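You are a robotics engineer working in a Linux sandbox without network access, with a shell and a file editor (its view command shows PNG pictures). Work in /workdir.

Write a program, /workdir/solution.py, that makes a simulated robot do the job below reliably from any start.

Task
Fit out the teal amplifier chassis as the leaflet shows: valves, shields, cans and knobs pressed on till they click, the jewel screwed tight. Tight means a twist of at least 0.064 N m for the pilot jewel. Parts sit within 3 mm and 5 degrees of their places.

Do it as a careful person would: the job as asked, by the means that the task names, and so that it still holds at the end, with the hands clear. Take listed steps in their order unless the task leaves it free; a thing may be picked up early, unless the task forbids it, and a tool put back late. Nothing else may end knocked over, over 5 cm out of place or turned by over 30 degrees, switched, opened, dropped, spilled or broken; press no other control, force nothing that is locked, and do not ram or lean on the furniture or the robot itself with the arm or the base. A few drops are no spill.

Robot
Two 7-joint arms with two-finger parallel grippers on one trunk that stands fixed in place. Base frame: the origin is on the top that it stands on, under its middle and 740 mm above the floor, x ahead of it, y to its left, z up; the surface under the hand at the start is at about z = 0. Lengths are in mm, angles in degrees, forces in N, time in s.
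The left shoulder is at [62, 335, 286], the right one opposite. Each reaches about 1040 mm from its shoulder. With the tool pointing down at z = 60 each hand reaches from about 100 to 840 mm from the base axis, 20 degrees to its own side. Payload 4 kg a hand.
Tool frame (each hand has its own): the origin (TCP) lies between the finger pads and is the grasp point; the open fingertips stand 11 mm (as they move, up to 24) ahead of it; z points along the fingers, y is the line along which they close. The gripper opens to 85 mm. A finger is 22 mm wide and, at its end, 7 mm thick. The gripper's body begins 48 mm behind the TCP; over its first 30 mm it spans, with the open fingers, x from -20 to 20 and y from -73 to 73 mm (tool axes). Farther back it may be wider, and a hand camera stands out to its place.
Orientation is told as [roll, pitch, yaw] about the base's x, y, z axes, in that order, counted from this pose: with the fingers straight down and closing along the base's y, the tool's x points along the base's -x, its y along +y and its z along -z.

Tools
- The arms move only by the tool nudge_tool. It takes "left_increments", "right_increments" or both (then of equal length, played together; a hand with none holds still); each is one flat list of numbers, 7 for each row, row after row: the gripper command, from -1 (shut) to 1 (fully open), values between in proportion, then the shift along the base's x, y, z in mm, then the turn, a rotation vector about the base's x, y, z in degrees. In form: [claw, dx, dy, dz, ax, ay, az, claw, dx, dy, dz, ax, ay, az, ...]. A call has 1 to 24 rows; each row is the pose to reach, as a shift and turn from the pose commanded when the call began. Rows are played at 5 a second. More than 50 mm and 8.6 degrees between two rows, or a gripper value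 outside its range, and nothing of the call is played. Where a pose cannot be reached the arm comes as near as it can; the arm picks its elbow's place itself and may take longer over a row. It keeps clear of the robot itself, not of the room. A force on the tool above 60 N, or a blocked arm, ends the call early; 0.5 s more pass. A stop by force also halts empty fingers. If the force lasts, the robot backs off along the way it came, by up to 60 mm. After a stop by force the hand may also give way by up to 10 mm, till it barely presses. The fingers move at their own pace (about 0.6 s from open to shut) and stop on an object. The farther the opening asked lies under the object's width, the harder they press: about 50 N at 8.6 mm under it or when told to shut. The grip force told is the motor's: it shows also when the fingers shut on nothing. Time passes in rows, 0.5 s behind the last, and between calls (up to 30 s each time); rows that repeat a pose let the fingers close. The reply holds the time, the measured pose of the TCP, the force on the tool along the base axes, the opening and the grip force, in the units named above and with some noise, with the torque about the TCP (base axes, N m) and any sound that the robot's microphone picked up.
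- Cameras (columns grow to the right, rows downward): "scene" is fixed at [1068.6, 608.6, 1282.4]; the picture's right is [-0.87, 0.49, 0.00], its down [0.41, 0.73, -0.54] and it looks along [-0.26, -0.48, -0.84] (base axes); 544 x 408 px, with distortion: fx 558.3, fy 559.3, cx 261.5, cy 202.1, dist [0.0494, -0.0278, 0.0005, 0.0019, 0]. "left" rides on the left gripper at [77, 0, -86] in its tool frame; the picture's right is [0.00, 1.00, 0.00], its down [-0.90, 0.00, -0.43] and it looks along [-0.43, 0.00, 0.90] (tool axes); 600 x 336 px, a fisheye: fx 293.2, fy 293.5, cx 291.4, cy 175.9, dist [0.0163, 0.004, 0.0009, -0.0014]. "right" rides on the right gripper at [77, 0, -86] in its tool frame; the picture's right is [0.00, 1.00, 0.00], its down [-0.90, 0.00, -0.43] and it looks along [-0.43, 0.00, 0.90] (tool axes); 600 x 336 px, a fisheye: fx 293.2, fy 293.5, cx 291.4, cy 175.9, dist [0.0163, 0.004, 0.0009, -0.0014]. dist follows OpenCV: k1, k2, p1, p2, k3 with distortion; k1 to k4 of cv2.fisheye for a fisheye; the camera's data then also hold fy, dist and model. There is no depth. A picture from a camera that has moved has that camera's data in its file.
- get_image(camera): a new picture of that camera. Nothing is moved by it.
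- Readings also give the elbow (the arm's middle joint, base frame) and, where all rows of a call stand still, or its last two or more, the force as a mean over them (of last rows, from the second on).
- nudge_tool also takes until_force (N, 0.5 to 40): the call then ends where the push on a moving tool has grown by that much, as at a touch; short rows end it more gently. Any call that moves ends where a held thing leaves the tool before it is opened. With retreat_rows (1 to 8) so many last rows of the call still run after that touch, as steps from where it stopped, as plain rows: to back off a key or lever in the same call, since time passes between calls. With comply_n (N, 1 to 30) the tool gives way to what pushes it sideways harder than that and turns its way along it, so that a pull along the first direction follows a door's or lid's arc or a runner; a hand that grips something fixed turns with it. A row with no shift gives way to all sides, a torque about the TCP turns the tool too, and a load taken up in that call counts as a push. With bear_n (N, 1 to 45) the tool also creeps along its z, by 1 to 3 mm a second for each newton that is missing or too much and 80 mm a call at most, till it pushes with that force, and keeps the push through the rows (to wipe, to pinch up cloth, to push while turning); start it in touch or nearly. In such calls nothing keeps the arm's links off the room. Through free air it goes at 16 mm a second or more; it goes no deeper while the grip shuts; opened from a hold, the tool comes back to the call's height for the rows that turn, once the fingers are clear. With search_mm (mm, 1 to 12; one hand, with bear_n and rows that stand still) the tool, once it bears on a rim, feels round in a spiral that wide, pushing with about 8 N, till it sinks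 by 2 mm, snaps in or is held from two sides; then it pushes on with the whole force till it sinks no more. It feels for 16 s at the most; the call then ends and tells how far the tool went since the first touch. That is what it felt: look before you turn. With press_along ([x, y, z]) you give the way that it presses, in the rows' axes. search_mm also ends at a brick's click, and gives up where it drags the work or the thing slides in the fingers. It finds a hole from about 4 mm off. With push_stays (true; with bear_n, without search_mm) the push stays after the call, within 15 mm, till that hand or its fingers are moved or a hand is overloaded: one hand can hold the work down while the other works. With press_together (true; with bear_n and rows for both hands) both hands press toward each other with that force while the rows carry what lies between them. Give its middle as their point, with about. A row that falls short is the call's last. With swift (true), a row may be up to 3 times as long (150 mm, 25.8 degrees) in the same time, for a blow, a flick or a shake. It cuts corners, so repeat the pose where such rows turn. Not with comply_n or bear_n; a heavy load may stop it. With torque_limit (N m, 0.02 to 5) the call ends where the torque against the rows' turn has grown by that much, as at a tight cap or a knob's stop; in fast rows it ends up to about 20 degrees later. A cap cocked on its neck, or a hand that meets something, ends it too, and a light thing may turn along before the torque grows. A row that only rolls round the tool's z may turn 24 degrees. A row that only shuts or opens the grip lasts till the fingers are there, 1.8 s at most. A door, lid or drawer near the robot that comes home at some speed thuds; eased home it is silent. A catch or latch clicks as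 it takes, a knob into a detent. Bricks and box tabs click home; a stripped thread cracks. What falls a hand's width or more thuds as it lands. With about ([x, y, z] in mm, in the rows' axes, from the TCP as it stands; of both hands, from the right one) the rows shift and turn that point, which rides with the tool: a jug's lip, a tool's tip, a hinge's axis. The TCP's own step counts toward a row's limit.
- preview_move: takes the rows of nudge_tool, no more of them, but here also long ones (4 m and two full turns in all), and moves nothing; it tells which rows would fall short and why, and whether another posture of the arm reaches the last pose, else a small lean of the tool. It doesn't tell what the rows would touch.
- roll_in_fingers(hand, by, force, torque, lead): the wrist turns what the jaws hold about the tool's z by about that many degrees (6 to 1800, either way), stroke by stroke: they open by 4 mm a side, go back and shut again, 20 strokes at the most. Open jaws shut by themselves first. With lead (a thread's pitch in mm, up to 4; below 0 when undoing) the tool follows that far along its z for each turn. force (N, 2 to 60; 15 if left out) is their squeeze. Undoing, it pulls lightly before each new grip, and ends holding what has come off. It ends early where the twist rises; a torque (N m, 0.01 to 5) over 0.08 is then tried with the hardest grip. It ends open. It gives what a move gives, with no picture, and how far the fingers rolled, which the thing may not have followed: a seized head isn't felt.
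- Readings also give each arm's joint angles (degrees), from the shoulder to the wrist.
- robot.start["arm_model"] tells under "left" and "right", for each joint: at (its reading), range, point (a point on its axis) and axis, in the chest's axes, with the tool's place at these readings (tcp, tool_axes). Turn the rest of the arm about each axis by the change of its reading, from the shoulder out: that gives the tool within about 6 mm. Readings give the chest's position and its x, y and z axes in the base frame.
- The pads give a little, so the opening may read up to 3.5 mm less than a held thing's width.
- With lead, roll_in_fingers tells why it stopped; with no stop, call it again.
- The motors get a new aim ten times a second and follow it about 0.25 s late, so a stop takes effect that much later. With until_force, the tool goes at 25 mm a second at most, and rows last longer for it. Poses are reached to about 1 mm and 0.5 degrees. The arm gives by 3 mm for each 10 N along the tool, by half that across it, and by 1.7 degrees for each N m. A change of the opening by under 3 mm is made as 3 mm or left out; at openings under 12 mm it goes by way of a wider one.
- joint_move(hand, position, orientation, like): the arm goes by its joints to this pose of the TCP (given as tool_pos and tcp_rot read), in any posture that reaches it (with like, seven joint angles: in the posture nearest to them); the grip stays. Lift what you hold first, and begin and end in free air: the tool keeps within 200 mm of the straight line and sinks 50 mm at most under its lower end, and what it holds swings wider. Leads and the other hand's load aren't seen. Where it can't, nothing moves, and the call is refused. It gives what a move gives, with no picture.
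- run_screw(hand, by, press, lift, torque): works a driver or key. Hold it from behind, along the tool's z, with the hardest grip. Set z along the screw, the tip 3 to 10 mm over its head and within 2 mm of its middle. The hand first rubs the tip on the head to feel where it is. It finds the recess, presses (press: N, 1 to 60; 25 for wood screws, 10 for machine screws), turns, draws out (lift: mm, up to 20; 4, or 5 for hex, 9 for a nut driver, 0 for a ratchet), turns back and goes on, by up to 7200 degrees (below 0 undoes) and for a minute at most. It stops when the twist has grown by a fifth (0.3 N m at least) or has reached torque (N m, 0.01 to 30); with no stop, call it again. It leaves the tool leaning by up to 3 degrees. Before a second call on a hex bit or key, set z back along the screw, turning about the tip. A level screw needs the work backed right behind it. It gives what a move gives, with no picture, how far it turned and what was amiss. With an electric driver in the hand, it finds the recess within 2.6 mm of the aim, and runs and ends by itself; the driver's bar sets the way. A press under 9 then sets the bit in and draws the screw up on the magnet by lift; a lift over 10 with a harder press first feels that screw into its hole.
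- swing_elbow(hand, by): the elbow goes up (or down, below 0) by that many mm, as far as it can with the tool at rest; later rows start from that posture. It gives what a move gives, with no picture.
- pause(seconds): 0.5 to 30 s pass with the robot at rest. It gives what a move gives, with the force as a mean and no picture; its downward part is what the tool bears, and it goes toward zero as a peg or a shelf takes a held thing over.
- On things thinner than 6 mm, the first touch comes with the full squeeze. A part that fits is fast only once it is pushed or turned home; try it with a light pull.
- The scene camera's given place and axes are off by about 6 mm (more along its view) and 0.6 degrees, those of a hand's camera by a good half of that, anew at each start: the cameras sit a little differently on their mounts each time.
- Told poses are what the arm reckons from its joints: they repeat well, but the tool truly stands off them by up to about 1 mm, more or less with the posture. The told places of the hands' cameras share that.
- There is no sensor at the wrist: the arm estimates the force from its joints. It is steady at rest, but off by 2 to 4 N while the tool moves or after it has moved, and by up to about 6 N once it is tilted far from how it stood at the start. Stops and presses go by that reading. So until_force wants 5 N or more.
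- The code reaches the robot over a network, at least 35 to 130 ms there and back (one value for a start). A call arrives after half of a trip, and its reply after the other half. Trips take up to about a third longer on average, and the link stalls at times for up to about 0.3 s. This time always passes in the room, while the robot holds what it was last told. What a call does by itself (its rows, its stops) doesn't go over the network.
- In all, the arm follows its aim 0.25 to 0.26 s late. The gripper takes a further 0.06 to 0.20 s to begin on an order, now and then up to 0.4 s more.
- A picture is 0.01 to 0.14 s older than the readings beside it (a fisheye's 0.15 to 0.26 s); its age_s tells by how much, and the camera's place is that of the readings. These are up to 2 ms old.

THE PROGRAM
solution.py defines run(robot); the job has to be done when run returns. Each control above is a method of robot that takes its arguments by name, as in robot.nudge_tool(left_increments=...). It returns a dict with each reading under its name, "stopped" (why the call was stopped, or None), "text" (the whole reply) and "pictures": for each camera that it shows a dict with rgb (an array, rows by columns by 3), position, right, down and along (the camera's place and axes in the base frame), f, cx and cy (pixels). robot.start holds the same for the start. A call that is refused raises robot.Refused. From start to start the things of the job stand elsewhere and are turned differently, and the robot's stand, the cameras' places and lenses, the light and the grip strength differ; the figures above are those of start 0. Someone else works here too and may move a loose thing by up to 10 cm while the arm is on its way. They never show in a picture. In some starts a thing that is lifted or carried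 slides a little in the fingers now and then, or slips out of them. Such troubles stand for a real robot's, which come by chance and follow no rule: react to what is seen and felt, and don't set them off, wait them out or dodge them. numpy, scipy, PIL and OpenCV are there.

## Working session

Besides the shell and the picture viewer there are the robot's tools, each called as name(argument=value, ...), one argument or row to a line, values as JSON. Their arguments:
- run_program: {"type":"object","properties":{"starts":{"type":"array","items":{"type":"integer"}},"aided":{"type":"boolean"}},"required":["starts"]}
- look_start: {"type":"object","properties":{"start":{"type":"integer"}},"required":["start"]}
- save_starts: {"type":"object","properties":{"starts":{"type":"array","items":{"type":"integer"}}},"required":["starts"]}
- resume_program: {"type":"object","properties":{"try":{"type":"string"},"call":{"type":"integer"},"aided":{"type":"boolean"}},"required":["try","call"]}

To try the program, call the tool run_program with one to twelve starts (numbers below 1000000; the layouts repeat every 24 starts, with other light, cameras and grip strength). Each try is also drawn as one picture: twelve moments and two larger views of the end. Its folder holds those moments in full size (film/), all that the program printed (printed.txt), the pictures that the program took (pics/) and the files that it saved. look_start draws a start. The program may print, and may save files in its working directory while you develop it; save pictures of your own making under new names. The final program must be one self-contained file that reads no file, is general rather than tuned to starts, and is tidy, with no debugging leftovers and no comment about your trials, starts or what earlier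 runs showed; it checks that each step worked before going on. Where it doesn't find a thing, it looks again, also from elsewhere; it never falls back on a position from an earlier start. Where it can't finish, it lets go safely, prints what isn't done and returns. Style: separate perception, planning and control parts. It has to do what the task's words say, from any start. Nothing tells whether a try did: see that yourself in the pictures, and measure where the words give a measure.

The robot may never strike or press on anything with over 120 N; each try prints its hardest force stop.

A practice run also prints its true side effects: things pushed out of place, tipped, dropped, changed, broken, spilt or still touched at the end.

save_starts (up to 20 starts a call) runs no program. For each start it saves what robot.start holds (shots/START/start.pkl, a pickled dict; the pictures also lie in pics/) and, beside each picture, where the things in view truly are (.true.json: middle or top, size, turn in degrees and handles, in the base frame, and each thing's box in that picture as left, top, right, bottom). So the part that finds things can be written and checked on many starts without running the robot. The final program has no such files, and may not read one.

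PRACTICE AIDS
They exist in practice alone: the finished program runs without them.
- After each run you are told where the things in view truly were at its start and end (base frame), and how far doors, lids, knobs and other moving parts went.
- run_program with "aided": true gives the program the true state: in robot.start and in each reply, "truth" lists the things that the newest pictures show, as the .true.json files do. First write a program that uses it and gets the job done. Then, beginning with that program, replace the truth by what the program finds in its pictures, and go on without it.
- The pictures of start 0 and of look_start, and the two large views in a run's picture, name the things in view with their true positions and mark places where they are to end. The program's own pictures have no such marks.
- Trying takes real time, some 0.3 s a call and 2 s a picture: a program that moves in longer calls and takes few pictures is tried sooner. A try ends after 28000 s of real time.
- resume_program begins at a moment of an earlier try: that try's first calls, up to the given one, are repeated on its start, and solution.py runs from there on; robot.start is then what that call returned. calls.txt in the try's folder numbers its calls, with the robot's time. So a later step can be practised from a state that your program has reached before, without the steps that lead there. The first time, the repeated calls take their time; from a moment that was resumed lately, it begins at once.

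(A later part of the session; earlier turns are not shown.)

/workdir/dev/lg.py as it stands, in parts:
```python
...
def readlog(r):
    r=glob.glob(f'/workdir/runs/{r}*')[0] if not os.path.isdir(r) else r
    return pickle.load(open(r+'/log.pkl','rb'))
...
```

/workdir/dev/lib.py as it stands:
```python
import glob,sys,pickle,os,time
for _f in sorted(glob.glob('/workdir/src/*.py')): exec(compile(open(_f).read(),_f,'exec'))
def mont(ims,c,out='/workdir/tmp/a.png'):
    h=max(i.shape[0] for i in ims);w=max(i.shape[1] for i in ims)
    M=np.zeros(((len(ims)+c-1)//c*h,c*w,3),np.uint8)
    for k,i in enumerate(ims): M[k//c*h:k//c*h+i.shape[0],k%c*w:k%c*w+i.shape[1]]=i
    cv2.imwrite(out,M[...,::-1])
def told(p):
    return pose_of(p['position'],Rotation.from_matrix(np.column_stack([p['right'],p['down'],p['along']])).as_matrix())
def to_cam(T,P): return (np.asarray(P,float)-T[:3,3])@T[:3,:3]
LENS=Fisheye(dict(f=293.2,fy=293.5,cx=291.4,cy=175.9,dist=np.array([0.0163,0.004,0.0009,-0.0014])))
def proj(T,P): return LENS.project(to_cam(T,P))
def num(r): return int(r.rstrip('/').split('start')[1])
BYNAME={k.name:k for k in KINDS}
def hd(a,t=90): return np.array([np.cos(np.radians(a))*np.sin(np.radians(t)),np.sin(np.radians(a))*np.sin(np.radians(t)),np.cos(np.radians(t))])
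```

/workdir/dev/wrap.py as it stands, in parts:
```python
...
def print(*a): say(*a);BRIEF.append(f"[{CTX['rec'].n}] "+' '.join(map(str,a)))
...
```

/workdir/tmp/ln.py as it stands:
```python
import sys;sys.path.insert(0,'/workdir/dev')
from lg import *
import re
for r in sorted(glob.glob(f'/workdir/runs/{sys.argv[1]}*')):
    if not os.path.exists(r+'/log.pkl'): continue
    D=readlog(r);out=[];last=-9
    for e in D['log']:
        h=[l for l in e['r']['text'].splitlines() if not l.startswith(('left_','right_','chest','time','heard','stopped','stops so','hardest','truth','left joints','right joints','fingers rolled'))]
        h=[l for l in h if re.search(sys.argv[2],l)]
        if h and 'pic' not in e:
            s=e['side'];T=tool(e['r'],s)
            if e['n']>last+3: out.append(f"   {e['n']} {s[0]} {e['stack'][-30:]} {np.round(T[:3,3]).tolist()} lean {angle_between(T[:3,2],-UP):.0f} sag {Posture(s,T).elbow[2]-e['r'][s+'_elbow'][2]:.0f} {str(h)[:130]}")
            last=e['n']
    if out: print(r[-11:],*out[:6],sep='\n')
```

View /workdir/runs/033_start81/film.png

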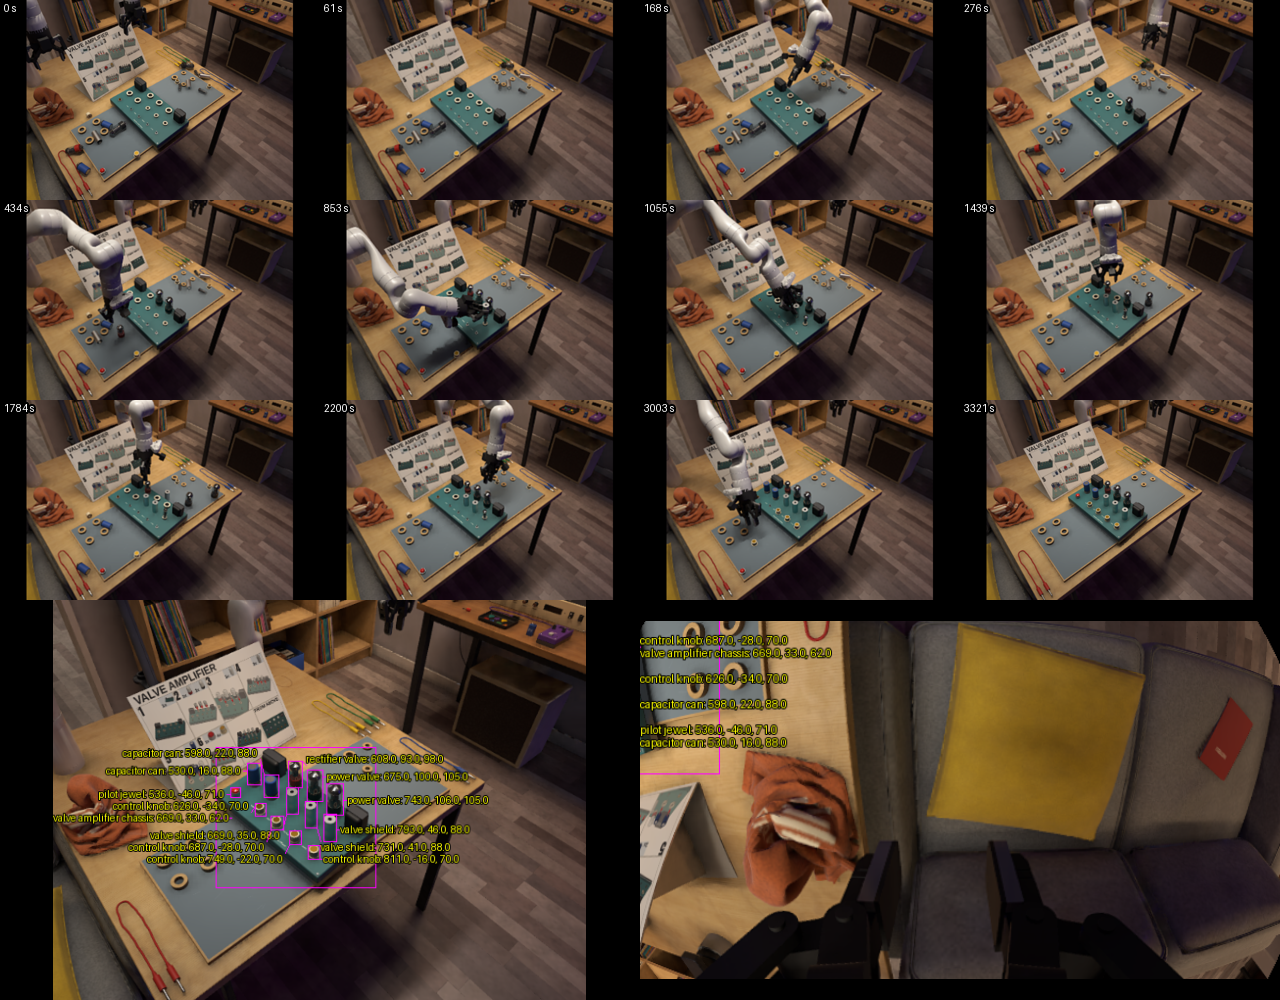

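```bash
cd /workdir; python3 tmp/ln.py '033_*' 'leant' | cut -c1-200 | head -40; cut -c1-210 runs/033_start81/trace.txt | sed -n 1,175p
```

```text
[59 t117]   survey 16 0
[91 t194] chassis [694.3, 19.2] 1.4 48 17
[99 t221] PICK right power valve [680.0, -147.0, 30.0] err [-1.9, -1.0, 0.5] tilt 90/91 sure 3.3 lean 30 grip 60 merit 9.8 -> SEAT
[110 t245]   held err [-0.5, -1.0, 0.2] tilt 0/2 | seen foot moved [0.1, 0.0, 0.4] 0 ev 60
[110 t245]   refit True [0.5, -0.3] 1.2
[112 t248]   held err [-0.8, -1.2, 0.5] tilt 0/1 | seen foot moved [-1.0, 0.0, 0.2] 0 ev 62
[112 t248]   refit True [-0.5, 0.3] 1.4
[125 t263]   pushes 3 [82.1,67.0,64.0]@15/5 [81.9,66.9,58.7]@19/2S [81.9,66.9,58.7]@19/2S
[137 t295] PICK left power valve [547.0, 456.0, 29.0] err [0.1, 1.3, 2.6] tilt 108/106 sure 3.7 lean 48 grip 60 merit 5.8 -> ('UP', [598.0, 223.0, 58.0])
[149 t324]   held err [0.5, 2.7, 0.1] tilt 0/3 | seen foot moved [0.5, -0.0, -0.3] 0 ev 19
[161 t350] PICK right power valve [595.0, 217.0, 59.0] err [-1.7, -2.0, -0.5] tilt 0/0 sure 3.7 lean 30 grip 30 merit 12.0 -> SEAT
[169 t365]   held err [-1.3, -0.8, 0.3] tilt 0/0 | seen foot moved [-0.3, 0.0, 0.2] 0 ev 70
[169 t365]   refit True [0.1, -0.4] 1.5
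[171 t369]   held err [-1.2, -0.6, -0.2] tilt 0/0 | seen foot moved [-0.3, 0.0, 0.1] 0 ev 70
[171 t369]   refit True [0.3, 0.1] 1.4
[183 t383]   pushes 3 [12.1,67.2,63.5]@14/4 [12.1,67.4,58.4]@19/3S [12.1,67.4,58.4]@19/3S
[191 t397] PICK right rectifier valve [648.0, -349.0, 21.0] err [-1.4, 0.3, 0.1] tilt 104/103 sure 3.4 lean 59 grip 45 merit 7.1 -> ('UP', [718.0, -152.0, 52.0])
[203 t422]   held err [-0.8, -0.3, 0.6] tilt 0/1 | seen foot moved [0.3, -0.0, 0.3] 0 ev 70
[215 t445] PICK right rectifier valve [718.0, -153.0, 52.0] err [-2.3, -1.6, -0.5] tilt 0/0 sure 3.7 lean 15 grip 15 merit 12.9 -> SEAT
[225 t467]   held err [-1.4, -0.3, -0.5] tilt 0/1 | seen foot moved [-0.2, -0.0, -0.2] 0 ev 22
[225 t467]   refit True [0.1, -0.2] 1.5
[227 t470]   held err [-2.2, -0.3, -0.4] tilt 0/0 | seen foot moved [-0.5, 0.0, -0.6] 0 ev 39
[227 t470]   refit True [0.1, 0.7] 1.5
[239 t484]   pushes 3 [-56.2,66.9,62.4]@14/6 [-55.8,67.3,57.3]@17/4S [-55.8,67.3,57.3]@17/4S
[252 t514] PICK left small valve [657.0, 283.0, 22.0] err [1.0, -1.4, -0.0] tilt 90/90 sure 3.1 lean 30 grip 60 merit 8.1 -> SEAT
[261 t537]   held err [-0.2, 0.4, -1.1] tilt 0/0 | seen foot moved [0.7, 0.0, -0.1] 0 ev 27
[261 t537]   refit True [1.6, 0.8] 1.1
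[263 t540]   held err [0.2, -0.1, -0.4] tilt 0/0 | seen foot moved [0.1, -0.0, 0.1] 0 ev 30
[263 t540]   refit True [1.0, -1.1] 1.5
[298 t579]   pushes 6 [127.1,0.3,64.2]@16/4 [124.8,-0.5,64.0]@14/3 [127.3,1.4,64.2]@15/5 [123.2,4.0,60.7]@15/3 [123.5,3.9,57.1]@17/3S [123.5,3.9,57.1]@17/3S
[305 t595] PICK left small valve [761.0, 355.0, 22.0] err [0.4, -0.4, 0.0] tilt 90/90 sure 3.8 lean 30 grip 60 merit 7.4 -> SEAT
[310 t608] small valve: the part is not where it was
[310 t608]   RECOVER [('left', None, 'heard: snap'), ('right', None, 'heard: snap')]
[319 t624] PICK left small valve [760.0, 355.0, 22.0] err [-1.5, -0.5, -0.0] tilt 90/90 sure 3.6 lean 30 grip 60 merit 8.1 -> SEAT
[331 t654]   held err [0.2, -0.1, 1.3] tilt 0/1 | seen foot moved [-0.1, 0.0, 0.2] 0 ev 25
[331 t654]   refit True [-0.8, 0.9] 1.2
[333 t658]   held err [0.0, -0.0, 1.7] tilt 0/1 | seen foot moved [-0.4, 0.0, -0.0] 0 ev 30
[333 t658]   refit True [0.9, -0.0] 1.4
[349 t676]   pushes 4 [61.2,2.7,64.4]@15/4 [61.2,2.7,62.7]@14/5 [61.6,2.9,59.2]@16/3S [61.6,2.9,59.2]@16/3S
[358 t692] PICK left small valve [624.0, 461.0, 10.0] err [1.1, 0.1, 0.0] tilt 90/90 sure 3.5 lean 30 grip 60 merit 4.8 -> SEAT
[367 t714]   held err [0.3, 0.4, -1.1] tilt 0/1 | seen foot moved [1.6, 0.0, -0.3] 0 ev 39
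[367 t714]   refit True [-1.1, 0.2] 1.7
[369 t717]   held err [-0.2, -0.1, -0.5] tilt 0/1 | seen foot moved [0.5, 0.0, -0.1] 0 ev 54
[369 t717]   refit True [1.3, -0.5] 1.7
[400 t752]   pushes 6 [2.4,1.6,64.3]@15/3 [1.1,0.6,64.2]@15/4 [3.4,3.2,64.1]@15/3 [-0.6,4.0,57.0]@13/2S [-0.6,4.0,57.0]@13/2S [-0.6,4.0,57.0]@13/2S
[409 t777] PICK right valve shield [656.0, -244.0, 25.0] err [-1.9, -1.1, 0.5] tilt 90/90 sure 1.6 lean 15 grip 75 merit 4.7 -> ('LIE', [748.0, -167.0, 26.0])
[418 t796]   held err [-1.8, -0.3, 1.0] tilt 90/90 | seen foot moved [-0.6, -0.0, -0.1] 0 ev 37
[431 t831] PICK right valve shield [749.0, -168.0, 25.0] err [-1.5, -1.9, 0.5] tilt 90/90 sure 0.4 lean 30 grip 60 merit 9.2 -> SEAT
[440 t851]   held err [-0.9, -1.3, 0.3] tilt 0/0 | seen foot moved [0.6, -0.0, 0.5] 0 ev 69
[440 t851]   refit True [-3.3, -1.0] 1.6
[442 t854]   held err [-0.7, -1.4, -0.2] tilt 0/0 | seen foot moved [1.1, 0.0, 0.4] 0 ev 68
[442 t854]   refit True [-0.4, 0.7] 1.6
[507 t929]   pushes 8 [125.5,3.6,64.2]@14/3 [124.7,2.7,64.7]@14/5 [125.8,1.8,64.7]@14/5 [125.5,3.9,64.4]@14/4 [126.8,2.0,64.6]@15/5 [124.2,1.4,64.6]@14/4 [125.3,3.9,64.4]@14/4 [123.7,3.2,64.4]@16/6
[510 t933]   held err [-1.3, -1.1, -0.4] tilt 0/1 | seen foot moved [0.4, 0.0, 0.2] 0 ev 69
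[510 t933]   refit True [0.8, -0.7] 1.6
[512 t936]   held err [-0.9, -0.9, -0.5] tilt 0/1 | seen foot moved [0.6, 0.0, 0.1] 0 ev 70
[512 t936]   refit True [-0.6, 1.0] 1.6
[513 t938] valve shield: something is in the part's way
[513 t938]   RECOVER [('left', None, 'heard: snap'), ('right', "stopped in row 8 (right hand): the force on the tool changed by as much as was asked; the commanded pose now lies on the row's line, as far along 
[518 t953]   held err [-0.7, -1.2, 0.8] tilt 0/1 | seen foot moved [0.1, 0.0, 0.0] 0 ev 70
[531 t978] PICK right valve shield [656.0, 178.0, 43.0] err [-1.7, -2.2, -0.0] tilt 0/0 sure 3.6 lean 30 grip 30 merit 11.4 -> SEAT
[539 t998]   held err [-1.4, -1.1, -0.0] tilt 0/0 | seen foot moved [0.2, 0.0, -0.5] 0 ev 60
[539 t998]   refit True [0.7, -1.5] 1.1
[541 t1000]   held err [-1.8, -0.8, 0.3] tilt 0/0 | seen foot moved [0.1, 0.0, -0.3] 0 ev 46
[541 t1000]   refit True [-0.3, 0.0] 1.2
[542 t1002] valve shield: something is in the part's way
[542 t1002]   RECOVER [('left', None, 'heard: snap'), ('right', "stopped in row 8 (right hand): the force on the tool changed by as much as was asked; the commanded pose now lies on the row's line, as far along
[544 t1008]   held err [-1.4, -0.3, 0.8] tilt 0/0 | seen foot moved [0.0, -0.0, -0.3] 0 ev 52
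[556 t1030] PICK right valve shield [658.0, 178.0, 43.0] err [-1.3, -1.9, -0.0] tilt 0/0 sure 3.6 lean 30 grip 30 merit 11.8 -> SEAT
[564 t1049]   held err [-1.8, -1.8, -0.6] tilt 0/0 | seen foot moved [-0.2, 0.0, -0.1] 0 ev 61
[564 t1049]   refit True [-0.4, -0.7] 1.3
[566 t1051]   held err [-1.4, -1.2, 0.5] tilt 0/0 | seen foot moved [-0.2, -0.0, -0.6] 0 ev 51
[566 t1051]   refit True [0.4, 0.7] 1.5
[580 t1069]   pushes 2 [62.8,2.9,58.1]@14/6 [62.9,3.2,56.7]@28/9S
[589 t1098] PICK left valve shield [678.0, 468.0, 21.0] err [-0.4, 1.1, 2.6] tilt 101/100 sure 2.6 lean 11 grip 90 merit 6.9 -> ('LIE', [688.0, 223.0, 26.0])
[598 t1120]   held err [-0.2, 0.4, 2.3] tilt 90/89 | seen foot moved [1.3, -0.0, -0.1] 1 ev 53
[610 t1150] PICK right valve shield [686.0, 218.0, 25.0] err [-1.9, -2.4, 0.5] tilt 90/90 sure 0.9 lean 60 grip 30 merit 10.7 -> SEAT
[621 t1173]   held err [-1.3, -1.2, 1.1] tilt 0/1 | seen foot moved [1.2, -0.0, 1.0] 0 ev 59
[621 t1173]   refit True [-0.0, 0.3] 1.4
[623 t1175]   held err [-0.5, -0.9, 1.0] tilt 0/0 | seen foot moved [1.4, -0.0, 1.7] 0 ev 47
[623 t1175]   refit True [0.2, -0.1] 1.5
[634 t1190]   pushes 2 [1.4,3.1,59.0]@15/4 [1.0,3.4,57.9]@23/7S
[645 t1215] PICK left valve shield [675.0, 334.0, 25.0] err [0.2, -0.7, 0.5] tilt 90/90 sure 1.8 lean 0 grip 90 merit 5.7 -> ('LIE', [748.0, 208.0, 26.0])
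[654 t1233]   held err [-0.1, 0.9, 0.3] tilt 90/90 | seen foot moved [0.8, -0.0, 0.1] 0 ev 36
[668 t1266] PICK right valve shield [746.0, 209.0, 25.0] err [-2.1, -2.2, 0.5] tilt 90/90 sure 2.1 lean 45 grip 45 merit 9.2 -> SEAT
[679 t1288]   held err [-2.0, -1.8, 1.5] tilt 0/1 | seen foot moved [-1.2, 0.0, 0.3] 0 ev 68
[679 t1288]   refit True [0.1, 0.4] 1.4
[681 t1290]   held err [-1.3, -0.9, 0.7] tilt 0/1 | seen foot moved [-0.9, 0.0, 1.1] 1 ev 56
[681 t1290]   refit True [0.1, 0.3] 1.5
[699 t1312] valve shield: something is in the part's way
[699 t1312]   RECOVER [('right', None, 'heard: snap')]
[703 t1322]   held err [-13.5, 5.8, 7.6] tilt 0/17 | seen foot moved [0.7, -0.0, -0.6] 0 ev 38
[706 t1326]   pushes 2 [126.3,3.0,65.7]@15/2 [125.3,5.8,65.4]@14/3
[714 t1349]   pushes 1 124.2@0/1
[715 t1350]   PRESS_TOP small valve (False, np.float64(-11.234002522358665))
[715 t1350] valve shield: a fitted part has come off
[715 t1350]   RECOVER [('right', None, 'heard: snapheard: pop')]
[732 t1396] PICK left power valve [673.0, 100.0, 104.0] err [-0.7, -1.5, -0.5] tilt 0/0 sure 3.9 lean 15 grip 15 merit 1.1 -> ('UP', [778.0, 223.0, 59.0])
[740 t1429]   held err [-1.2, 0.7, -1.2] tilt 0/1 | seen foot moved [0.0, -0.0, 0.3] 0 ev 45
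[747 t1445]   pushes 1 144.6@-1/1
[748 t1446]   PRESS_TOP rectifier valve (False, np.float64(-12.917779827896851))
[748 t1446] small valve: a fitted part has come off
[748 t1446]   RECOVER [('right', None, 'heard: snapheard: pop')]
[754 t1461]   pushes 1 159.7@0/1
[755 t1462]   PRESS_TOP power valve (False, np.float64(-12.554483735400026))
[755 t1462] rectifier valve: a fitted part has come off
[755 t1462]   RECOVER [('right', None, 'heard: snapheard: pop')]
[763 t1503] PICK left power valve [738.0, 109.0, 104.0] err [-2.3, -1.4, -2.5] tilt 0/4 sure 3.8 lean 15 grip 15 merit 11.8 -> SEAT
[772 t1540]   held err [-0.8, 1.1, -2.2] tilt 0/4 | seen foot moved [1.0, -0.0, 0.4] 1 ev 40
[772 t1540]   refit False [0.0, 0.0] 1.5
[772 t1540] power valve: the chassis is not where it was
[772 t1540]   RECOVER [('right', None, 'heard: snapheard: pop')]
[829 t1660]   survey 18 4
[832 t1671]   held err [-0.5, 0.4, -1.5] tilt 0/3 | seen foot moved [-1.6, -0.0, -1.1] 1 ev 63
[855 t1711]   pushes 1 144.1@2/1
[856 t1712]   PRESS_TOP valve shield (False, np.float64(-0.4310575823842555))
[870 t1737]   pushes 1 145.2@2/1
[871 t1738]   PRESS_TOP valve shield (False, np.float64(-0.4148060602203145))
[878 t1764] PICK left rectifier valve [604.0, 94.0, 96.0] err [-3.1, -0.3, -0.5] tilt 0/0 sure 3.8 lean 0 grip 0 merit 1.3 -> ('UP', [598.0, 193.0, 52.0])
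[890 t1806]   held err [1.6, 0.4, -0.5] tilt 0/0 | seen
[909 t1842]   pushes 1 144.3@2/2
[910 t1842]   PRESS_TOP valve shield (False, np.float64(-0.23105758238423846))
[918 t1869] PICK left small valve [789.0, 49.0, 87.0] err [-1.3, -2.3, -1.3] tilt 9/8 sure 3.8 lean 21 grip 15 merit 1.1 -> ('LIE', [703.0, 238.0, 41.0])
[928 t1905]   held err [0.8, -1.6, -0.9] tilt 9/10 | seen foot moved [0.1, 0.0, 0.3] 0 ev 18
[946 t1937]   pushes 1 145.1@4/2
[947 t1938]   PRESS_TOP valve shield (False, np.float64(-0.5148060602203088))
[954 t1961] power valve: the part is not where it was
[954 t1961]   RECOVER [('right', None, 'heard: snapheard: pop')]
[963 t1983] power valve: the part is not where it was
[963 t1983]   RECOVER [('right', None, 'heard: snapheard: pop')]
[972 t1998] PICK left power valve [780.0, 221.0, 62.0] err [-1.1, -0.7, 2.8] tilt 1/0 sure 3.8 lean 29 grip 30 merit 12.3 -> SEAT
[982 t2017]   held err [0.1, 0.9, 2.6] tilt 0/1 | seen foot moved [-0.1, 0.0, 0.7] 0 ev 33
[982 t2017]   refit True [0.9, 2.5] 5.5
[984 t2020]   held err [0.1, 1.4, 3.2] tilt 0/1 | seen foot moved [-0.5, 0.0, 0.3] 1 ev 16
[984 t2020]   refit True [-1.3, -0.7] 5.4
[995 t2033]   pushes 3 [14.8,68.5,64.3]@15/5 [15.0,68.3,59.5]@17/5S [15.0,68.3,59.5]@17/5S
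[1003 t2045] PICK left rectifier valve [593.0, 193.0, 51.0] err [-3.1, 1.2, -0.5] tilt 0/0 sure 3.8 lean 15 grip 15 merit 13.1 -> SEAT
[1011 t2060]   held err [0.8, -0.2, 0.2] tilt 0/2 | seen foot moved [-0.3, 0.0, 0.3] 0 ev 33
[1011 t2060]   refit True [0.7, -1.1] 5.3
[1013 t2063]   held err [1.5, 0.3, 0.1] tilt 0/2 | seen foot moved [-0.0, 0.0, 0.3] 0 ev 30
[1013 t2063]   refit True [1.2, -1.6] 5.0
[1024 t2076]   pushes 3 [-55.0,67.8,59.0]@16/4 [-55.0,67.9,55.4]@15/5S [-55.0,67.9,55.4]@15/5S
[1032 t2090] PICK left power valve [825.0, 371.0, 58.0] err [-1.7, -1.6, -0.5] tilt 0/0 sure 3.7 lean 30 grip 30 merit 12.5 -> SEAT
[1037 t2101] power valve: the part is not where it was
[1037 t2101]   RECOVER [('left', None, 'heard: snap'), ('right', None, 'heard: snapheard: pop')]
[1045 t2115] PICK left power valve [828.0, 372.0, 58.0] err [1.4, -1.0, -0.5] tilt 0/0 sure 3.7 lean 30 grip 30 merit 13.4 -> SEAT
[1053 t2132]   held err [-0.2, -0.7, -0.1] tilt 0/1 | seen foot moved [-0.4, -0.0, -0.1] 0 ev 34
[1053 t2132]   refit True [-1.0, 4.1] 5.7
[1055 t2135]   held err [0.2, -0.7, 0.1] tilt 0/2 | seen foot moved [-0.6, 0.0, -0.1] 1 ev 32
[1055 t2135]   refit True [-1.2, -1.0] 5.6
[1067 t2149]   pushes 3 [82.0,64.0,62.7]@14/2 [82.4,64.6,57.6]@17/2S [82.4,64.6,57.6]@17/2S
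[1074 t2161] PICK left small valve [703.0, 234.0, 40.0] err [-1.3, -1.8, -0.5] tilt 0/0 sure 3.0 lean 15 grip 15 merit 11.4 -> SEAT
[1082 t2177]   held err [-0.3, 0.6, 0.4] tilt 0/2 | seen foot moved [-0.5, -0.0, -0.4] 1 ev 17
[1082 t2177]   refit True [1.1, -0.1] 5.6
[1084 t2181]   held err [-0.0, -0.2, -0.2] tilt 0/2 | seen foot moved [0.0, 0.0, 0.4] 0 ev 34
[1084 t2181]   refit True [0.4, -2.2] 5.7
[1094 t2192]   pushes 3 [125.6,2.4,61.5]@14/6 [126.0,2.6,57.9]@14/5S [126.0,2.6,57.9]@14/5S
[1101 t2204] PICK left valve shield [678.0, 164.0, 43.0] err [-0.8, -1.7, 0.0] tilt 0/0 sure 3.5 lean 30 grip 30 merit 14.0 -> SEAT
[1112 t2228]   held err [1.6, 1.5, 0.4] tilt 0/0 | seen foot moved [0.1, 0.0, 0.0] 0 ev 24
[1112 t2228]   refit True [1.1, 3.1] 5.7
[1114 t2230]   held err [1.5, 1.3, -0.1] tilt 0/0 | seen foot moved [-0.0, 0.0, -0.6] 0 ev 29
[1114 t2230]   refit True [0.3, -3.5] 4.9
[1177 t2301]   pushes 8 [124.9,3.0,65.1]@15/4 [124.2,3.3,65.2]@16/5 [125.1,2.0,65.1]@16/5 [125.1,2.0,65.4]@15/4 [123.9,2.4,65.2]@15/6 [125.4,1.4,65.2]@15/5 [124.3,2.0,65.2]@15/3 [123.5,2.2,65.0]@15/4
[1180 t2305]   held err [1.7, 1.1, 0.2] tilt 0/1 | seen foot moved [-0.2, -0.0, -0.4] 0 ev 34
[1180 t2305]   refit True [0.1, -0.5] 5.5
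[1182 t2307]   held err [1.2, 1.0, -0.1] tilt 0/1 | seen foot moved [-0.1, -0.0, -0.6] 0 ev 39
[1182 t2307]   refit True [0.1, 0.2] 5.1
[1217 t2348]   pushes 5 [124.3,1.6,65.1]@14/5 [123.5,1.7,64.9]@14/4 [125.4,2.4,65.1]@15/5 [126.0,3.3,58.3]@16/5 [125.6,3.7,57.4]@24/7S
[1227 t2372] PICK right capacitor can [623.0, -178.0, 28.0] err [-2.3, -1.3, -0.2] tilt 90/91 sure 3.5 lean 0 grip 90 merit 7.0 -> ('LIE', [718.0, -137.0, 28.0])
[1237 t2396]   held err [1.3, -0.3, 0.1] tilt 90/91 | seen foot moved [2.5, 0.0, 0.2] 0 ev 70
[1251 t2427] PICK left capacitor can [716.0, -136.0, 28.0] err [-0.7, -0.8, -0.3] tilt 90/91 sure 3.7 lean 45 grip 45 merit 11.0 -> SEAT
[1260 t2446]   held err [0.4, 0.2, 0.2] tilt 0/1 | seen foot moved [0.6, -0.0, 0.8] 0 ev 24
[1260 t2446]   refit True [-0.2, 3.9] 4.8
[1262 t2450]   held err [-0.0, -0.0, 0.6] tilt 0/1 | seen foot moved [1.0, 0.0, 1.3] 0 ev 35
[1262 t2450]   refit True [-2.7, -1.1] 5.1
```

```bash
cd /workdir/dev; python3 lg.py 033_start81 681 703 | cut -c1-260 | sed -e 's/model \[[^]]*\]//' -e 's/J \[[^]]*\]//'; python3 - <<'EOF'
from lg import *
D=readlog('033_start81')
for n in (442,510,512,539,541,681,703):
    e=[e for e in D['log'] if 'pic' in e and e['n']<=n][-1]
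    print(n,[(t['name'][:7],t['centre'],t.get('tilt'),t.get('yaw')) for t in e['r']['truth'] if ('small' in t['name'] or 'chassis' in t['name'] or 'shield' in t['name']) and t['centre'][2]>55])
EOF
```

```text
681 r PIC find_mouth>line_up>bring_over>check_held
682 r dab t1294 [815.5, 10.2, 125.9] [0, 45, -104] rows 14 miss [0.5, 0.6, 0.5] 0.2   F [-2, -1, 0] w 26.7 {'until_force': 8.0} 
683 r dab t1295 [815.7, 9.7, 122.6] [0, 45, -104] rows 3 miss [0.2, -0.5, 0.9] 0.1   F [-1, 0, 3] w 26.7  
684 r dab t1296 [815.7, 9.6, 122.6] [0, 45, -104] rows 3 miss [0.0, -0.1, 4.2] 0.1   F [-2, -2, 7] w 26.7  
685 r dab t1297 [816.0, 9.8, 122.4] [0, 45, -104] rows 3 miss [0.3, 0.2, 3.2] 0.2   F [-2, -2, 10] w 26.7  
686 r dab t1298 [816.4, 9.9, 122.1] [0, 46, -104] rows 3 miss [0.4, 0.1, 2.5] 0.3   F [-3, -2, 12] w 26.7  
687 r dab t1300 [816.5, 9.9, 122.1] [0, 46, -104] rows 3 miss [0.1, 0.0, 2.1] 0.1   F [-4, -2, 14] w 26.7  
688 r dab t1301 [816.8, 9.8, 121.9] [0, 46, -104] rows 3 miss [0.3, -0.1, 1.9] 0.1   F [-4, -3, 16] w 26.7  
689 r dab t1302 [814.9, 9.6, 125.8] [0, 45, -104] rows 2 miss [-1.9, -0.2, -15.4] 1.0   F [-1, 0, -1] w 26.7  
690 r dab t1303 [814.2, 10.4, 126.9] [0, 45, -104] rows 1 miss [0.3, 0.8, 0.8] 0.1   F [-2, -1, 0] w 26.7 {'until_force': 8.0} 
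691 r dab t1304 [814.5, 10.5, 122.3] [0, 45, -104] rows 3 miss [0.3, 0.1, -0.4] 0.0   F [-2, -1, 1] w 26.7  
692 r dab t1305 [814.7, 10.5, 122.1] [1, 45, -104] rows 3 miss [0.2, 0.0, 4.0] 0.4   F [-2, -1, 5] w 26.7  
693 r dab t1306 [814.7, 10.4, 122.1] [1, 45, -104] rows 3 miss [0.0, -0.1, 4.2] 0.1   F [-4, -2, 9] w 26.7  
694 r dab t1307 [814.7, 10.5, 122.0] [1, 46, -104] rows 3 miss [0.0, 0.1, 2.9] 0.1   F [-5, -3, 12] w 26.7  
695 r dab t1308 [815.0, 11.2, 121.6] [1, 46, -104] rows 3 miss [0.3, 0.7, 1.8] 0.2   F [-6, -2, 13] w 26.7  
696 r dab t1310 [815.3, 12.6, 121.5] [1, 46, -104] rows 3 miss [0.4, 1.4, 2.0] 0.3   F [-5, -2, 13] w 26.7  
697 r dab t1311 [815.3, 12.6, 121.5] [1, 46, -104] rows 3 miss [0.0, 0.0, 2.1] 0.1   F [-6, -2, 15] w 26.7  
698 r dab t1312 [815.5, 9.7, 113.9] [0, 45, -105] rows 2 miss [0.2, -2.9, -29.3] 1.6   F [6, 1, -8] w 26.7  
699 r dab t1312 [815.7, 9.7, 114.0] [0, 44, -105] rows 1 miss [-1.9, -0.0, -0.2] 0.1   F [3, 0, -7] w 26.7 {'until_force': 8.0} 
700 r travel t1318 [643.4, 182.7, 189.6] [0, 45, 165] rows 24 miss [0.9, 0.3, 12.3] 0.6   F [-3, -2, -2] w 26.1  
701 r travel t1320 [643.2, 182.8, 190.3] [0, 45, 165]   F [-3, -1, -4] w 26.1 {'hand': 'right', 'by': 35.829488098088916} 
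702 r travel t1322 [642.6, 181.7, 93.1] [0, 45, 165] rows 9 miss [-0.2, -0.7, -0.3] 0.4   F [-2, -1, -1] w 26.1  
703 r PIC recover>free_hand>set_down>bring_over>check_held
442 [('valve a', [696.0, 21.0, 62.0], 0, 1.0), ('small v', [820.0, 26.0, 86.0], 0, -140.0), ('small v', [696.0, 23.0, 86.0], 0, -136.0), ('small v', [758.0, 24.0, 86.0], 0, -139.0), ('valve s', [819.0, 26.0, 154.0], 0, -123.0)]
510 [('valve a', [697.0, 21.0, 62.0], 0, 1.0), ('small v', [818.0, 26.0, 86.0], 6, -140.0), ('small v', [697.0, 23.0, 86.0], 0, -136.0), ('small v', [759.0, 24.0, 86.0], 0, -138.0), ('valve s', [819.0, 26.0, 188.0], 1, -124.0)]
512 [('valve a', [697.0, 21.0, 62.0], 0, 1.0), ('small v', [818.0, 26.0, 86.0], 6, -140.0), ('small v', [697.0, 23.0, 86.0], 0, -136.0), ('small v', [759.0, 24.0, 86.0], 0, -138.0), ('valve s', [820.0, 25.0, 154.0], 1, -124.0)]
539 [('valve a', [697.0, 21.0, 62.0], 0, 1.0), ('small v', [819.0, 27.0, 86.0], 4, -140.0), ('small v', [697.0, 23.0, 86.0], 0, -136.0), ('small v', [759.0, 24.0, 86.0], 0, -138.0), ('valve s', [819.0, 26.0, 188.0], 0, -172.0)]
541 [('valve a', [697.0, 21.0, 62.0], 0, 1.0), ('small v', [819.0, 27.0, 86.0], 4, -140.0), ('small v', [697.0, 23.0, 86.0], 0, -136.0), ('small v', [759.0, 24.0, 86.0], 0, -138.0), ('valve s', [821.0, 24.0, 154.0], 0, -172.0)]
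681 [('valve a', [697.0, 21.0, 62.0], 0, 1.0), ('small v', [820.0, 27.0, 86.0], 3, -140.0), ('small v', [697.0, 23.0, 86.0], 0, -136.0), ('small v', [759.0, 24.0, 86.0], 0, -138.0), ('valve s', [820.0, 25.0, 153.0], 1, -87.0), ('valve s', [697.0, 23.0, 88.0], 0, 64.0), ('valve s', [759.0, 24.0, 88.0], 0, -177.0)]
703 [('valve a', [668.0, 34.0, 62.0], 0, 5.0), ('small v', [789.0, 52.0, 88.0], 12, -136.0), ('small v', [668.0, 36.0, 86.0], 0, -132.0), ('small v', [730.0, 42.0, 86.0], 0, -134.0), ('valve s', [671.0, 172.0, 60.0], 17, -162.0), ('valve s', [668.0, 36.0, 88.0], 0, 68.0), ('valve s', [730.0, 42.0, 88.0], 0, -173.0)]
```

```bash
cd /workdir; for r in runs/033_start*; do echo $r; grep -A40 "PICK.*valve shield.*SEAT" $r/trace.txt | awk '/PICK/{p=($0~/valve shield/)} p&&(/pushes/||/way|mouth|adrift/)' | sort -u -t'[' -k2,2n | cut -c1-230; done
```

```text
runs/033_start72
[432 t858]   pushes 6 [124.8,2.4,64.9]@16/5 [124.0,2.7,64.6]@15/5 [125.6,1.8,64.8]@16/6 [123.7,3.0,64.8]@16/5 [126.1,3.0,57.9]@14/6 [125.8,3.4,56.9]@22/6S
[499 t992]   pushes 4 [62.3,1.4,64.7]@16/4 [61.5,1.5,64.5]@17/4 [62.9,1.7,58.0]@15/5 [62.4,2.0,56.9]@24/7S
[545 t1072]   pushes 4 [0.4,1.7,66.0]@17/5 [-0.2,2.0,65.9]@16/4 [0.6,3.1,59.3]@15/5 [0.0,3.2,57.9]@25/7S
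runs/033_start73
[482 t959]   pushes 7 [0.0,2.7,63.4]@16/5 [0.3,2.3,63.6]@16/4 [-0.9,2.2,63.3]@15/5 [-1.0,2.9,63.5]@16/5 [0.9,3.4,63.3]@15/4 [-1.9,1.1,63.2]@14/4 [0.1,4.6,63.1]@15/5
[546 t1033]   pushes 8 [-2.7,2.4,63.0]@17/5 [-2.9,3.0,62.9]@15/5 [-1.7,4.4,63.0]@16/5 [0.1,4.2,62.9]@16/4 [-0.5,4.3,62.9]@16/4 [-2.7,2.2,63.0]@15/4 [-2.3,1.5,62.9]@15/5 [-2.6,1.5,63.0]@14/4
[552 t1041] valve shield: something is in the part's way
[596 t1131]   pushes 2 [-1.2,1.4,58.0]@14/5 [-1.1,1.0,53.8]@27/5S
[670 t1291]   pushes 5 [61.8,2.1,66.0]@16/4 [62.4,1.8,65.9]@14/3 [62.4,2.3,66.0]@17/2 [60.8,1.1,59.1]@15/1 [60.9,1.2,57.2]@35/6S
[722 t1382]   pushes 5 [123.8,2.3,65.8]@15/3 [124.4,2.5,65.6]@15/4 [124.0,1.4,65.8]@16/6 [122.6,2.9,58.7]@14/4 [122.7,3.1,57.7]@20/6S
runs/033_start74
[470 t934]   pushes 3 [-0.9,2.4,65.7]@14/4 [0.2,2.5,59.0]@16/6 [0.1,2.6,49.3]@24/4
[481 t952]   pushes 1 143.5@34/5S
[498 t998] valve shield: something is in the fingers' way
[516 t1046] valve shield: something is in the fingers' way
[610 t1197]   pushes 8 [124.1,2.4,64.7]@16/5 [123.9,1.2,64.7]@15/4 [123.8,2.3,64.5]@16/4 [124.4,2.1,64.5]@15/4 [123.9,2.9,64.2]@15/5 [125.0,3.6,64.2]@15/5 [123.6,1.2,64.6]@15/5 [124.3,0.8,64.5]@15/4
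[658 t1252]   pushes 7 [124.0,2.4,64.7]@15/5 [124.0,2.6,64.4]@14/5 [124.1,2.9,64.5]@15/4 [123.9,1.5,64.5]@15/4 [123.8,2.4,64.4]@15/4 [123.9,3.4,64.5]@15/4 [123.8,0.7,64.6]@14/4
[685 t1285]   pushes 4 [125.0,3.0,64.4]@16/4 [124.7,3.0,64.3]@17/5 [125.8,1.9,57.3]@15/4 [125.9,1.5,56.6]@21/7S
[703 t1330] valve shield: something is in the fingers' way
[803 t1490]   pushes 8 [62.2,1.9,63.5]@16/5 [62.2,2.9,63.4]@14/4 [61.8,2.0,63.2]@16/4 [61.7,1.6,63.1]@14/4 [62.5,1.8,63.3]@17/4 [62.4,0.7,63.2]@17/5 [61.9,2.7,63.1]@17/5 [62.8,2.6,63.2]@16/5
[835 t1528]   pushes 4 [61.9,3.4,63.2]@18/5 [62.6,3.3,63.2]@15/6 [63.5,2.1,56.2]@14/6 [64.0,2.0,54.9]@31/8S
runs/033_start75
[467 t893]   pushes 4 [-0.4,3.0,65.0]@15/6 [0.2,2.4,64.9]@16/6 [-1.4,1.1,57.2]@4/3S [-1.4,1.1,57.2]@4/3S
[604 t1197]   pushes 3 [61.4,2.2,65.5]@14/3 [61.1,1.2,58.7]@17/2 [61.5,1.0,58.0]@31/6S
[685 t1334]   pushes 7 [123.9,1.7,65.2]@14/5 [124.4,1.8,65.2]@14/3 [122.6,1.8,65.1]@16/4 [124.0,2.2,65.2]@15/4 [124.5,2.3,65.1]@16/2 [123.8,0.7,58.2]@15/1 [123.9,1.0,57.2]@36/6S
runs/033_start76
[603 t1052]   pushes 3 [123.7,3.3,64.0]@16/3 [123.6,1.8,57.3]@15/4 [122.1,2.5,49.8]@28/5S
[655 t1145]   pushes 4 [62.5,3.2,63.4]@15/4 [62.1,1.5,63.4]@16/5 [61.6,2.7,56.6]@14/5 [61.2,3.1,55.4]@29/7S
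[774 t1396]   pushes 3 [0.2,2.2,64.5]@15/5 [-0.8,1.1,57.6]@15/4 [-0.2,0.7,56.4]@26/6S
runs/033_start77
[513 t1029]   pushes 8 [0.1,2.4,65.4]@16/6 [-0.1,2.7,65.2]@14/3 [1.7,2.9,65.4]@14/4 [-0.3,2.8,65.0]@14/4 [1.6,1.6,65.4]@14/5 [-0.3,3.8,65.1]@17/5 [1.2,3.8,65.2]@16/4 [-0.3,1.6,65.2]@15/5
[566 t1092]   pushes 8 [-1.0,2.3,65.1]@15/2 [0.1,0.1,65.1]@16/4 [-0.7,1.0,65.1]@15/2 [-1.0,2.6,65.0]@15/5 [-0.5,4.0,64.7]@16/5 [0.9,0.6,65.4]@16/5 [-0.3,0.8,65.3]@15/3 [-0.6,3.7,64.9]@15/5
[612 t1148]   pushes 6 [-1.1,1.8,65.3]@18/5 [2.1,1.2,65.4]@14/3 [1.4,4.1,65.2]@15/5 [2.7,2.5,65.3]@15/6 [-0.9,5.6,64.1]@16/3 [1.0,5.1,65.2]@18/4
[613 t1150] valve shield: the part did not find the mouth of its mount
[671 t1253]   pushes 5 [0.0,3.0,66.1]@16/2 [0.2,2.1,66.0]@14/4 [-0.4,2.9,66.0]@14/4 [0.9,2.4,59.3]@16/4 [0.8,2.0,58.2]@26/6S
[816 t1541]   pushes 5 [61.9,2.6,66.2]@15/4 [62.0,1.3,66.2]@15/3 [61.6,1.6,66.2]@15/5 [63.4,2.0,59.2]@16/5 [63.3,1.5,58.3]@21/7S
[860 t1631]   pushes 3 [124.6,3.1,64.5]@16/6 [124.8,2.0,57.5]@14/4 [125.1,2.6,56.1]@28/6S
runs/033_start78
[365 t697]   pushes 2 [0.8,0.8,58.9]@15/3 [1.8,1.2,57.8]@24/5S
[450 t849]   pushes 6 [62.5,1.3,66.1]@14/5 [62.4,1.2,66.0]@17/6 [60.5,1.3,66.0]@18/6 [62.8,1.1,66.2]@15/4 [61.1,-1.1,59.3]@15/4 [61.2,-0.8,58.2]@26/7S
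[544 t1002]   pushes 7 [123.7,1.6,66.2]@16/3 [123.9,1.4,66.1]@15/3 [124.3,1.6,66.1]@17/5 [123.2,1.8,66.1]@15/4 [124.6,0.9,66.2]@16/4 [122.3,-0.5,59.8]@16/4 [121.2,-0.7,48.6]@30/4
[555 t1026]   pushes 1 142.5@36/8S
runs/033_start79
[474 t881]   pushes 7 [-0.6,1.7,65.0]@14/4 [-1.1,2.1,64.7]@16/5 [0.1,0.5,64.7]@14/5 [-0.7,1.9,64.7]@14/4 [-0.9,0.0,64.6]@17/6 [-2.2,-0.0,57.7]@15/4 [-2.1,0.1,56.9]@20/5S
[539 t1011]   pushes 4 [61.5,1.1,63.4]@14/4 [61.3,2.4,63.4]@15/4 [62.1,1.0,56.3]@15/4 [62.3,1.4,55.4]@26/5S
[633 t1171]   pushes 8 [124.6,1.5,65.3]@16/3 [124.2,1.8,65.2]@16/3 [123.3,1.9,65.1]@14/3 [125.2,1.8,65.2]@16/4 [124.1,1.1,65.1]@16/5 [124.0,2.0,65.0]@16/3 [123.2,1.1,65.2]@14/6 [125.4,0.8,65.1]@14/4
[655 t1198]   pushes 3 [123.0,1.7,65.1]@15/2 [123.6,-0.2,58.2]@17/3 [123.7,0.2,57.3]@21/5S
runs/033_start80
[514 t905]   pushes 4 [-2.1,0.0,65.9]@16/2 [-0.8,2.5,66.2]@16/5 [-1.1,0.2,59.5]@16/4 [-2.1,1.1,51.6]@28/10S
[569 t1019]   pushes 2 [61.4,1.1,59.4]@16/3 [61.3,1.4,58.2]@31/8S
[663 t1168]   pushes 7 [125.1,0.2,66.7]@16/5 [125.1,0.6,66.6]@16/5 [125.0,0.6,66.8]@15/3 [125.5,0.8,66.5]@16/4 [124.4,-0.3,66.6]@15/3 [124.2,-0.0,66.6]@15/3 [126.1,0.5,66.7]@15/4
[697 t1208]   pushes 4 [126.2,0.8,66.5]@16/4 [126.4,1.2,66.6]@16/5 [126.1,-1.4,60.0]@15/2 [127.4,-1.5,56.9]@32/9S
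runs/033_start81
[507 t929]   pushes 8 [125.5,3.6,64.2]@14/3 [124.7,2.7,64.7]@14/5 [125.8,1.8,64.7]@14/5 [125.5,3.9,64.4]@14/4 [126.8,2.0,64.6]@15/5 [124.2,1.4,64.6]@14/4 [125.3,3.9,64.4]@14/4 [123.7,3.2,64.4]@16/6
[513 t938] valve shield: something is in the part's way
[542 t1002] valve shield: something is in the part's way
[580 t1069]   pushes 2 [62.8,2.9,58.1]@14/6 [62.9,3.2,56.7]@28/9S
[634 t1190]   pushes 2 [1.4,3.1,59.0]@15/4 [1.0,3.4,57.9]@23/7S
[699 t1312] valve shield: something is in the part's way
[706 t1326]   pushes 2 [126.3,3.0,65.7]@15/2 [125.3,5.8,65.4]@14/3
[714 t1349]   pushes 1 124.2@0/1
[1177 t2301]   pushes 8 [124.9,3.0,65.1]@15/4 [124.2,3.3,65.2]@16/5 [125.1,2.0,65.1]@16/5 [125.1,2.0,65.4]@15/4 [123.9,2.4,65.2]@15/6 [125.4,1.4,65.2]@15/5 [124.3,2.0,65.2]@15/3 [123.5,2.2,65.0]@15/4
[1217 t2348]   pushes 5 [124.3,1.6,65.1]@14/5 [123.5,1.7,64.9]@14/4 [125.4,2.4,65.1]@15/5 [126.0,3.3,58.3]@16/5 [125.6,3.7,57.4]@24/7S
runs/033_start82
[488 t900]   pushes 9 [126.1,2.7,62.5]@14/4 [124.0,1.2,63.3]@14/4 [125.5,3.4,62.7]@15/4 .. [124.1,1.6,63.1]@16/6 [124.4,2.2,62.8]@14/6 [126.7,0.9,55.7]@16/6 [126.4,-0.5,54.5]@23/10S
[509 t949] valve shield: something is in the part's way
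[567 t1038]   pushes 5 [63.9,4.1,65.0]@15/5 [63.7,4.5,64.8]@16/6 [63.8,4.8,64.9]@15/5 [65.9,4.7,57.0]@3/1S [65.9,4.7,57.0]@3/1S
[638 t1143]   pushes 8 [0.2,2.2,63.6]@15/5 [-0.1,2.2,63.2]@15/4 [0.6,0.7,63.4]@15/3 [1.1,2.1,63.4]@16/4 [0.8,2.7,63.4]@17/5 [-0.1,2.7,63.1]@17/4 [-0.4,1.2,56.4]@15/5 [-1.2,1.3,55.5]@21/7S
runs/033_start83
[494 t890]   pushes 7 [0.3,1.6,64.3]@14/3 [0.0,2.2,64.4]@16/4 [-0.6,1.0,64.3]@16/4 [-0.6,2.1,64.3]@15/5 [1.3,2.2,64.4]@14/3 [0.9,0.2,57.6]@16/3 [1.4,0.7,55.4]@30/6S
[570 t999]   pushes 8 [62.3,1.6,64.8]@15/4 [62.0,1.9,64.7]@17/3 [61.5,1.7,64.7]@14/4 [63.0,1.8,64.8]@15/4 [61.5,0.1,64.4]@17/3 [63.5,0.4,64.9]@14/5 [60.4,0.5,64.6]@17/4 [61.2,2.0,64.5]@17/5
[599 t1034]   pushes 4 [63.4,1.2,64.8]@16/5 [63.0,2.5,64.8]@16/2 [61.9,-0.0,57.8]@15/5 [62.0,0.4,56.6]@29/7S
[667 t1166]   pushes 4 [123.8,1.6,66.0]@17/3 [123.8,2.2,65.9]@15/3 [124.5,0.5,59.3]@15/1 [124.3,0.4,55.2]@32/5S
```

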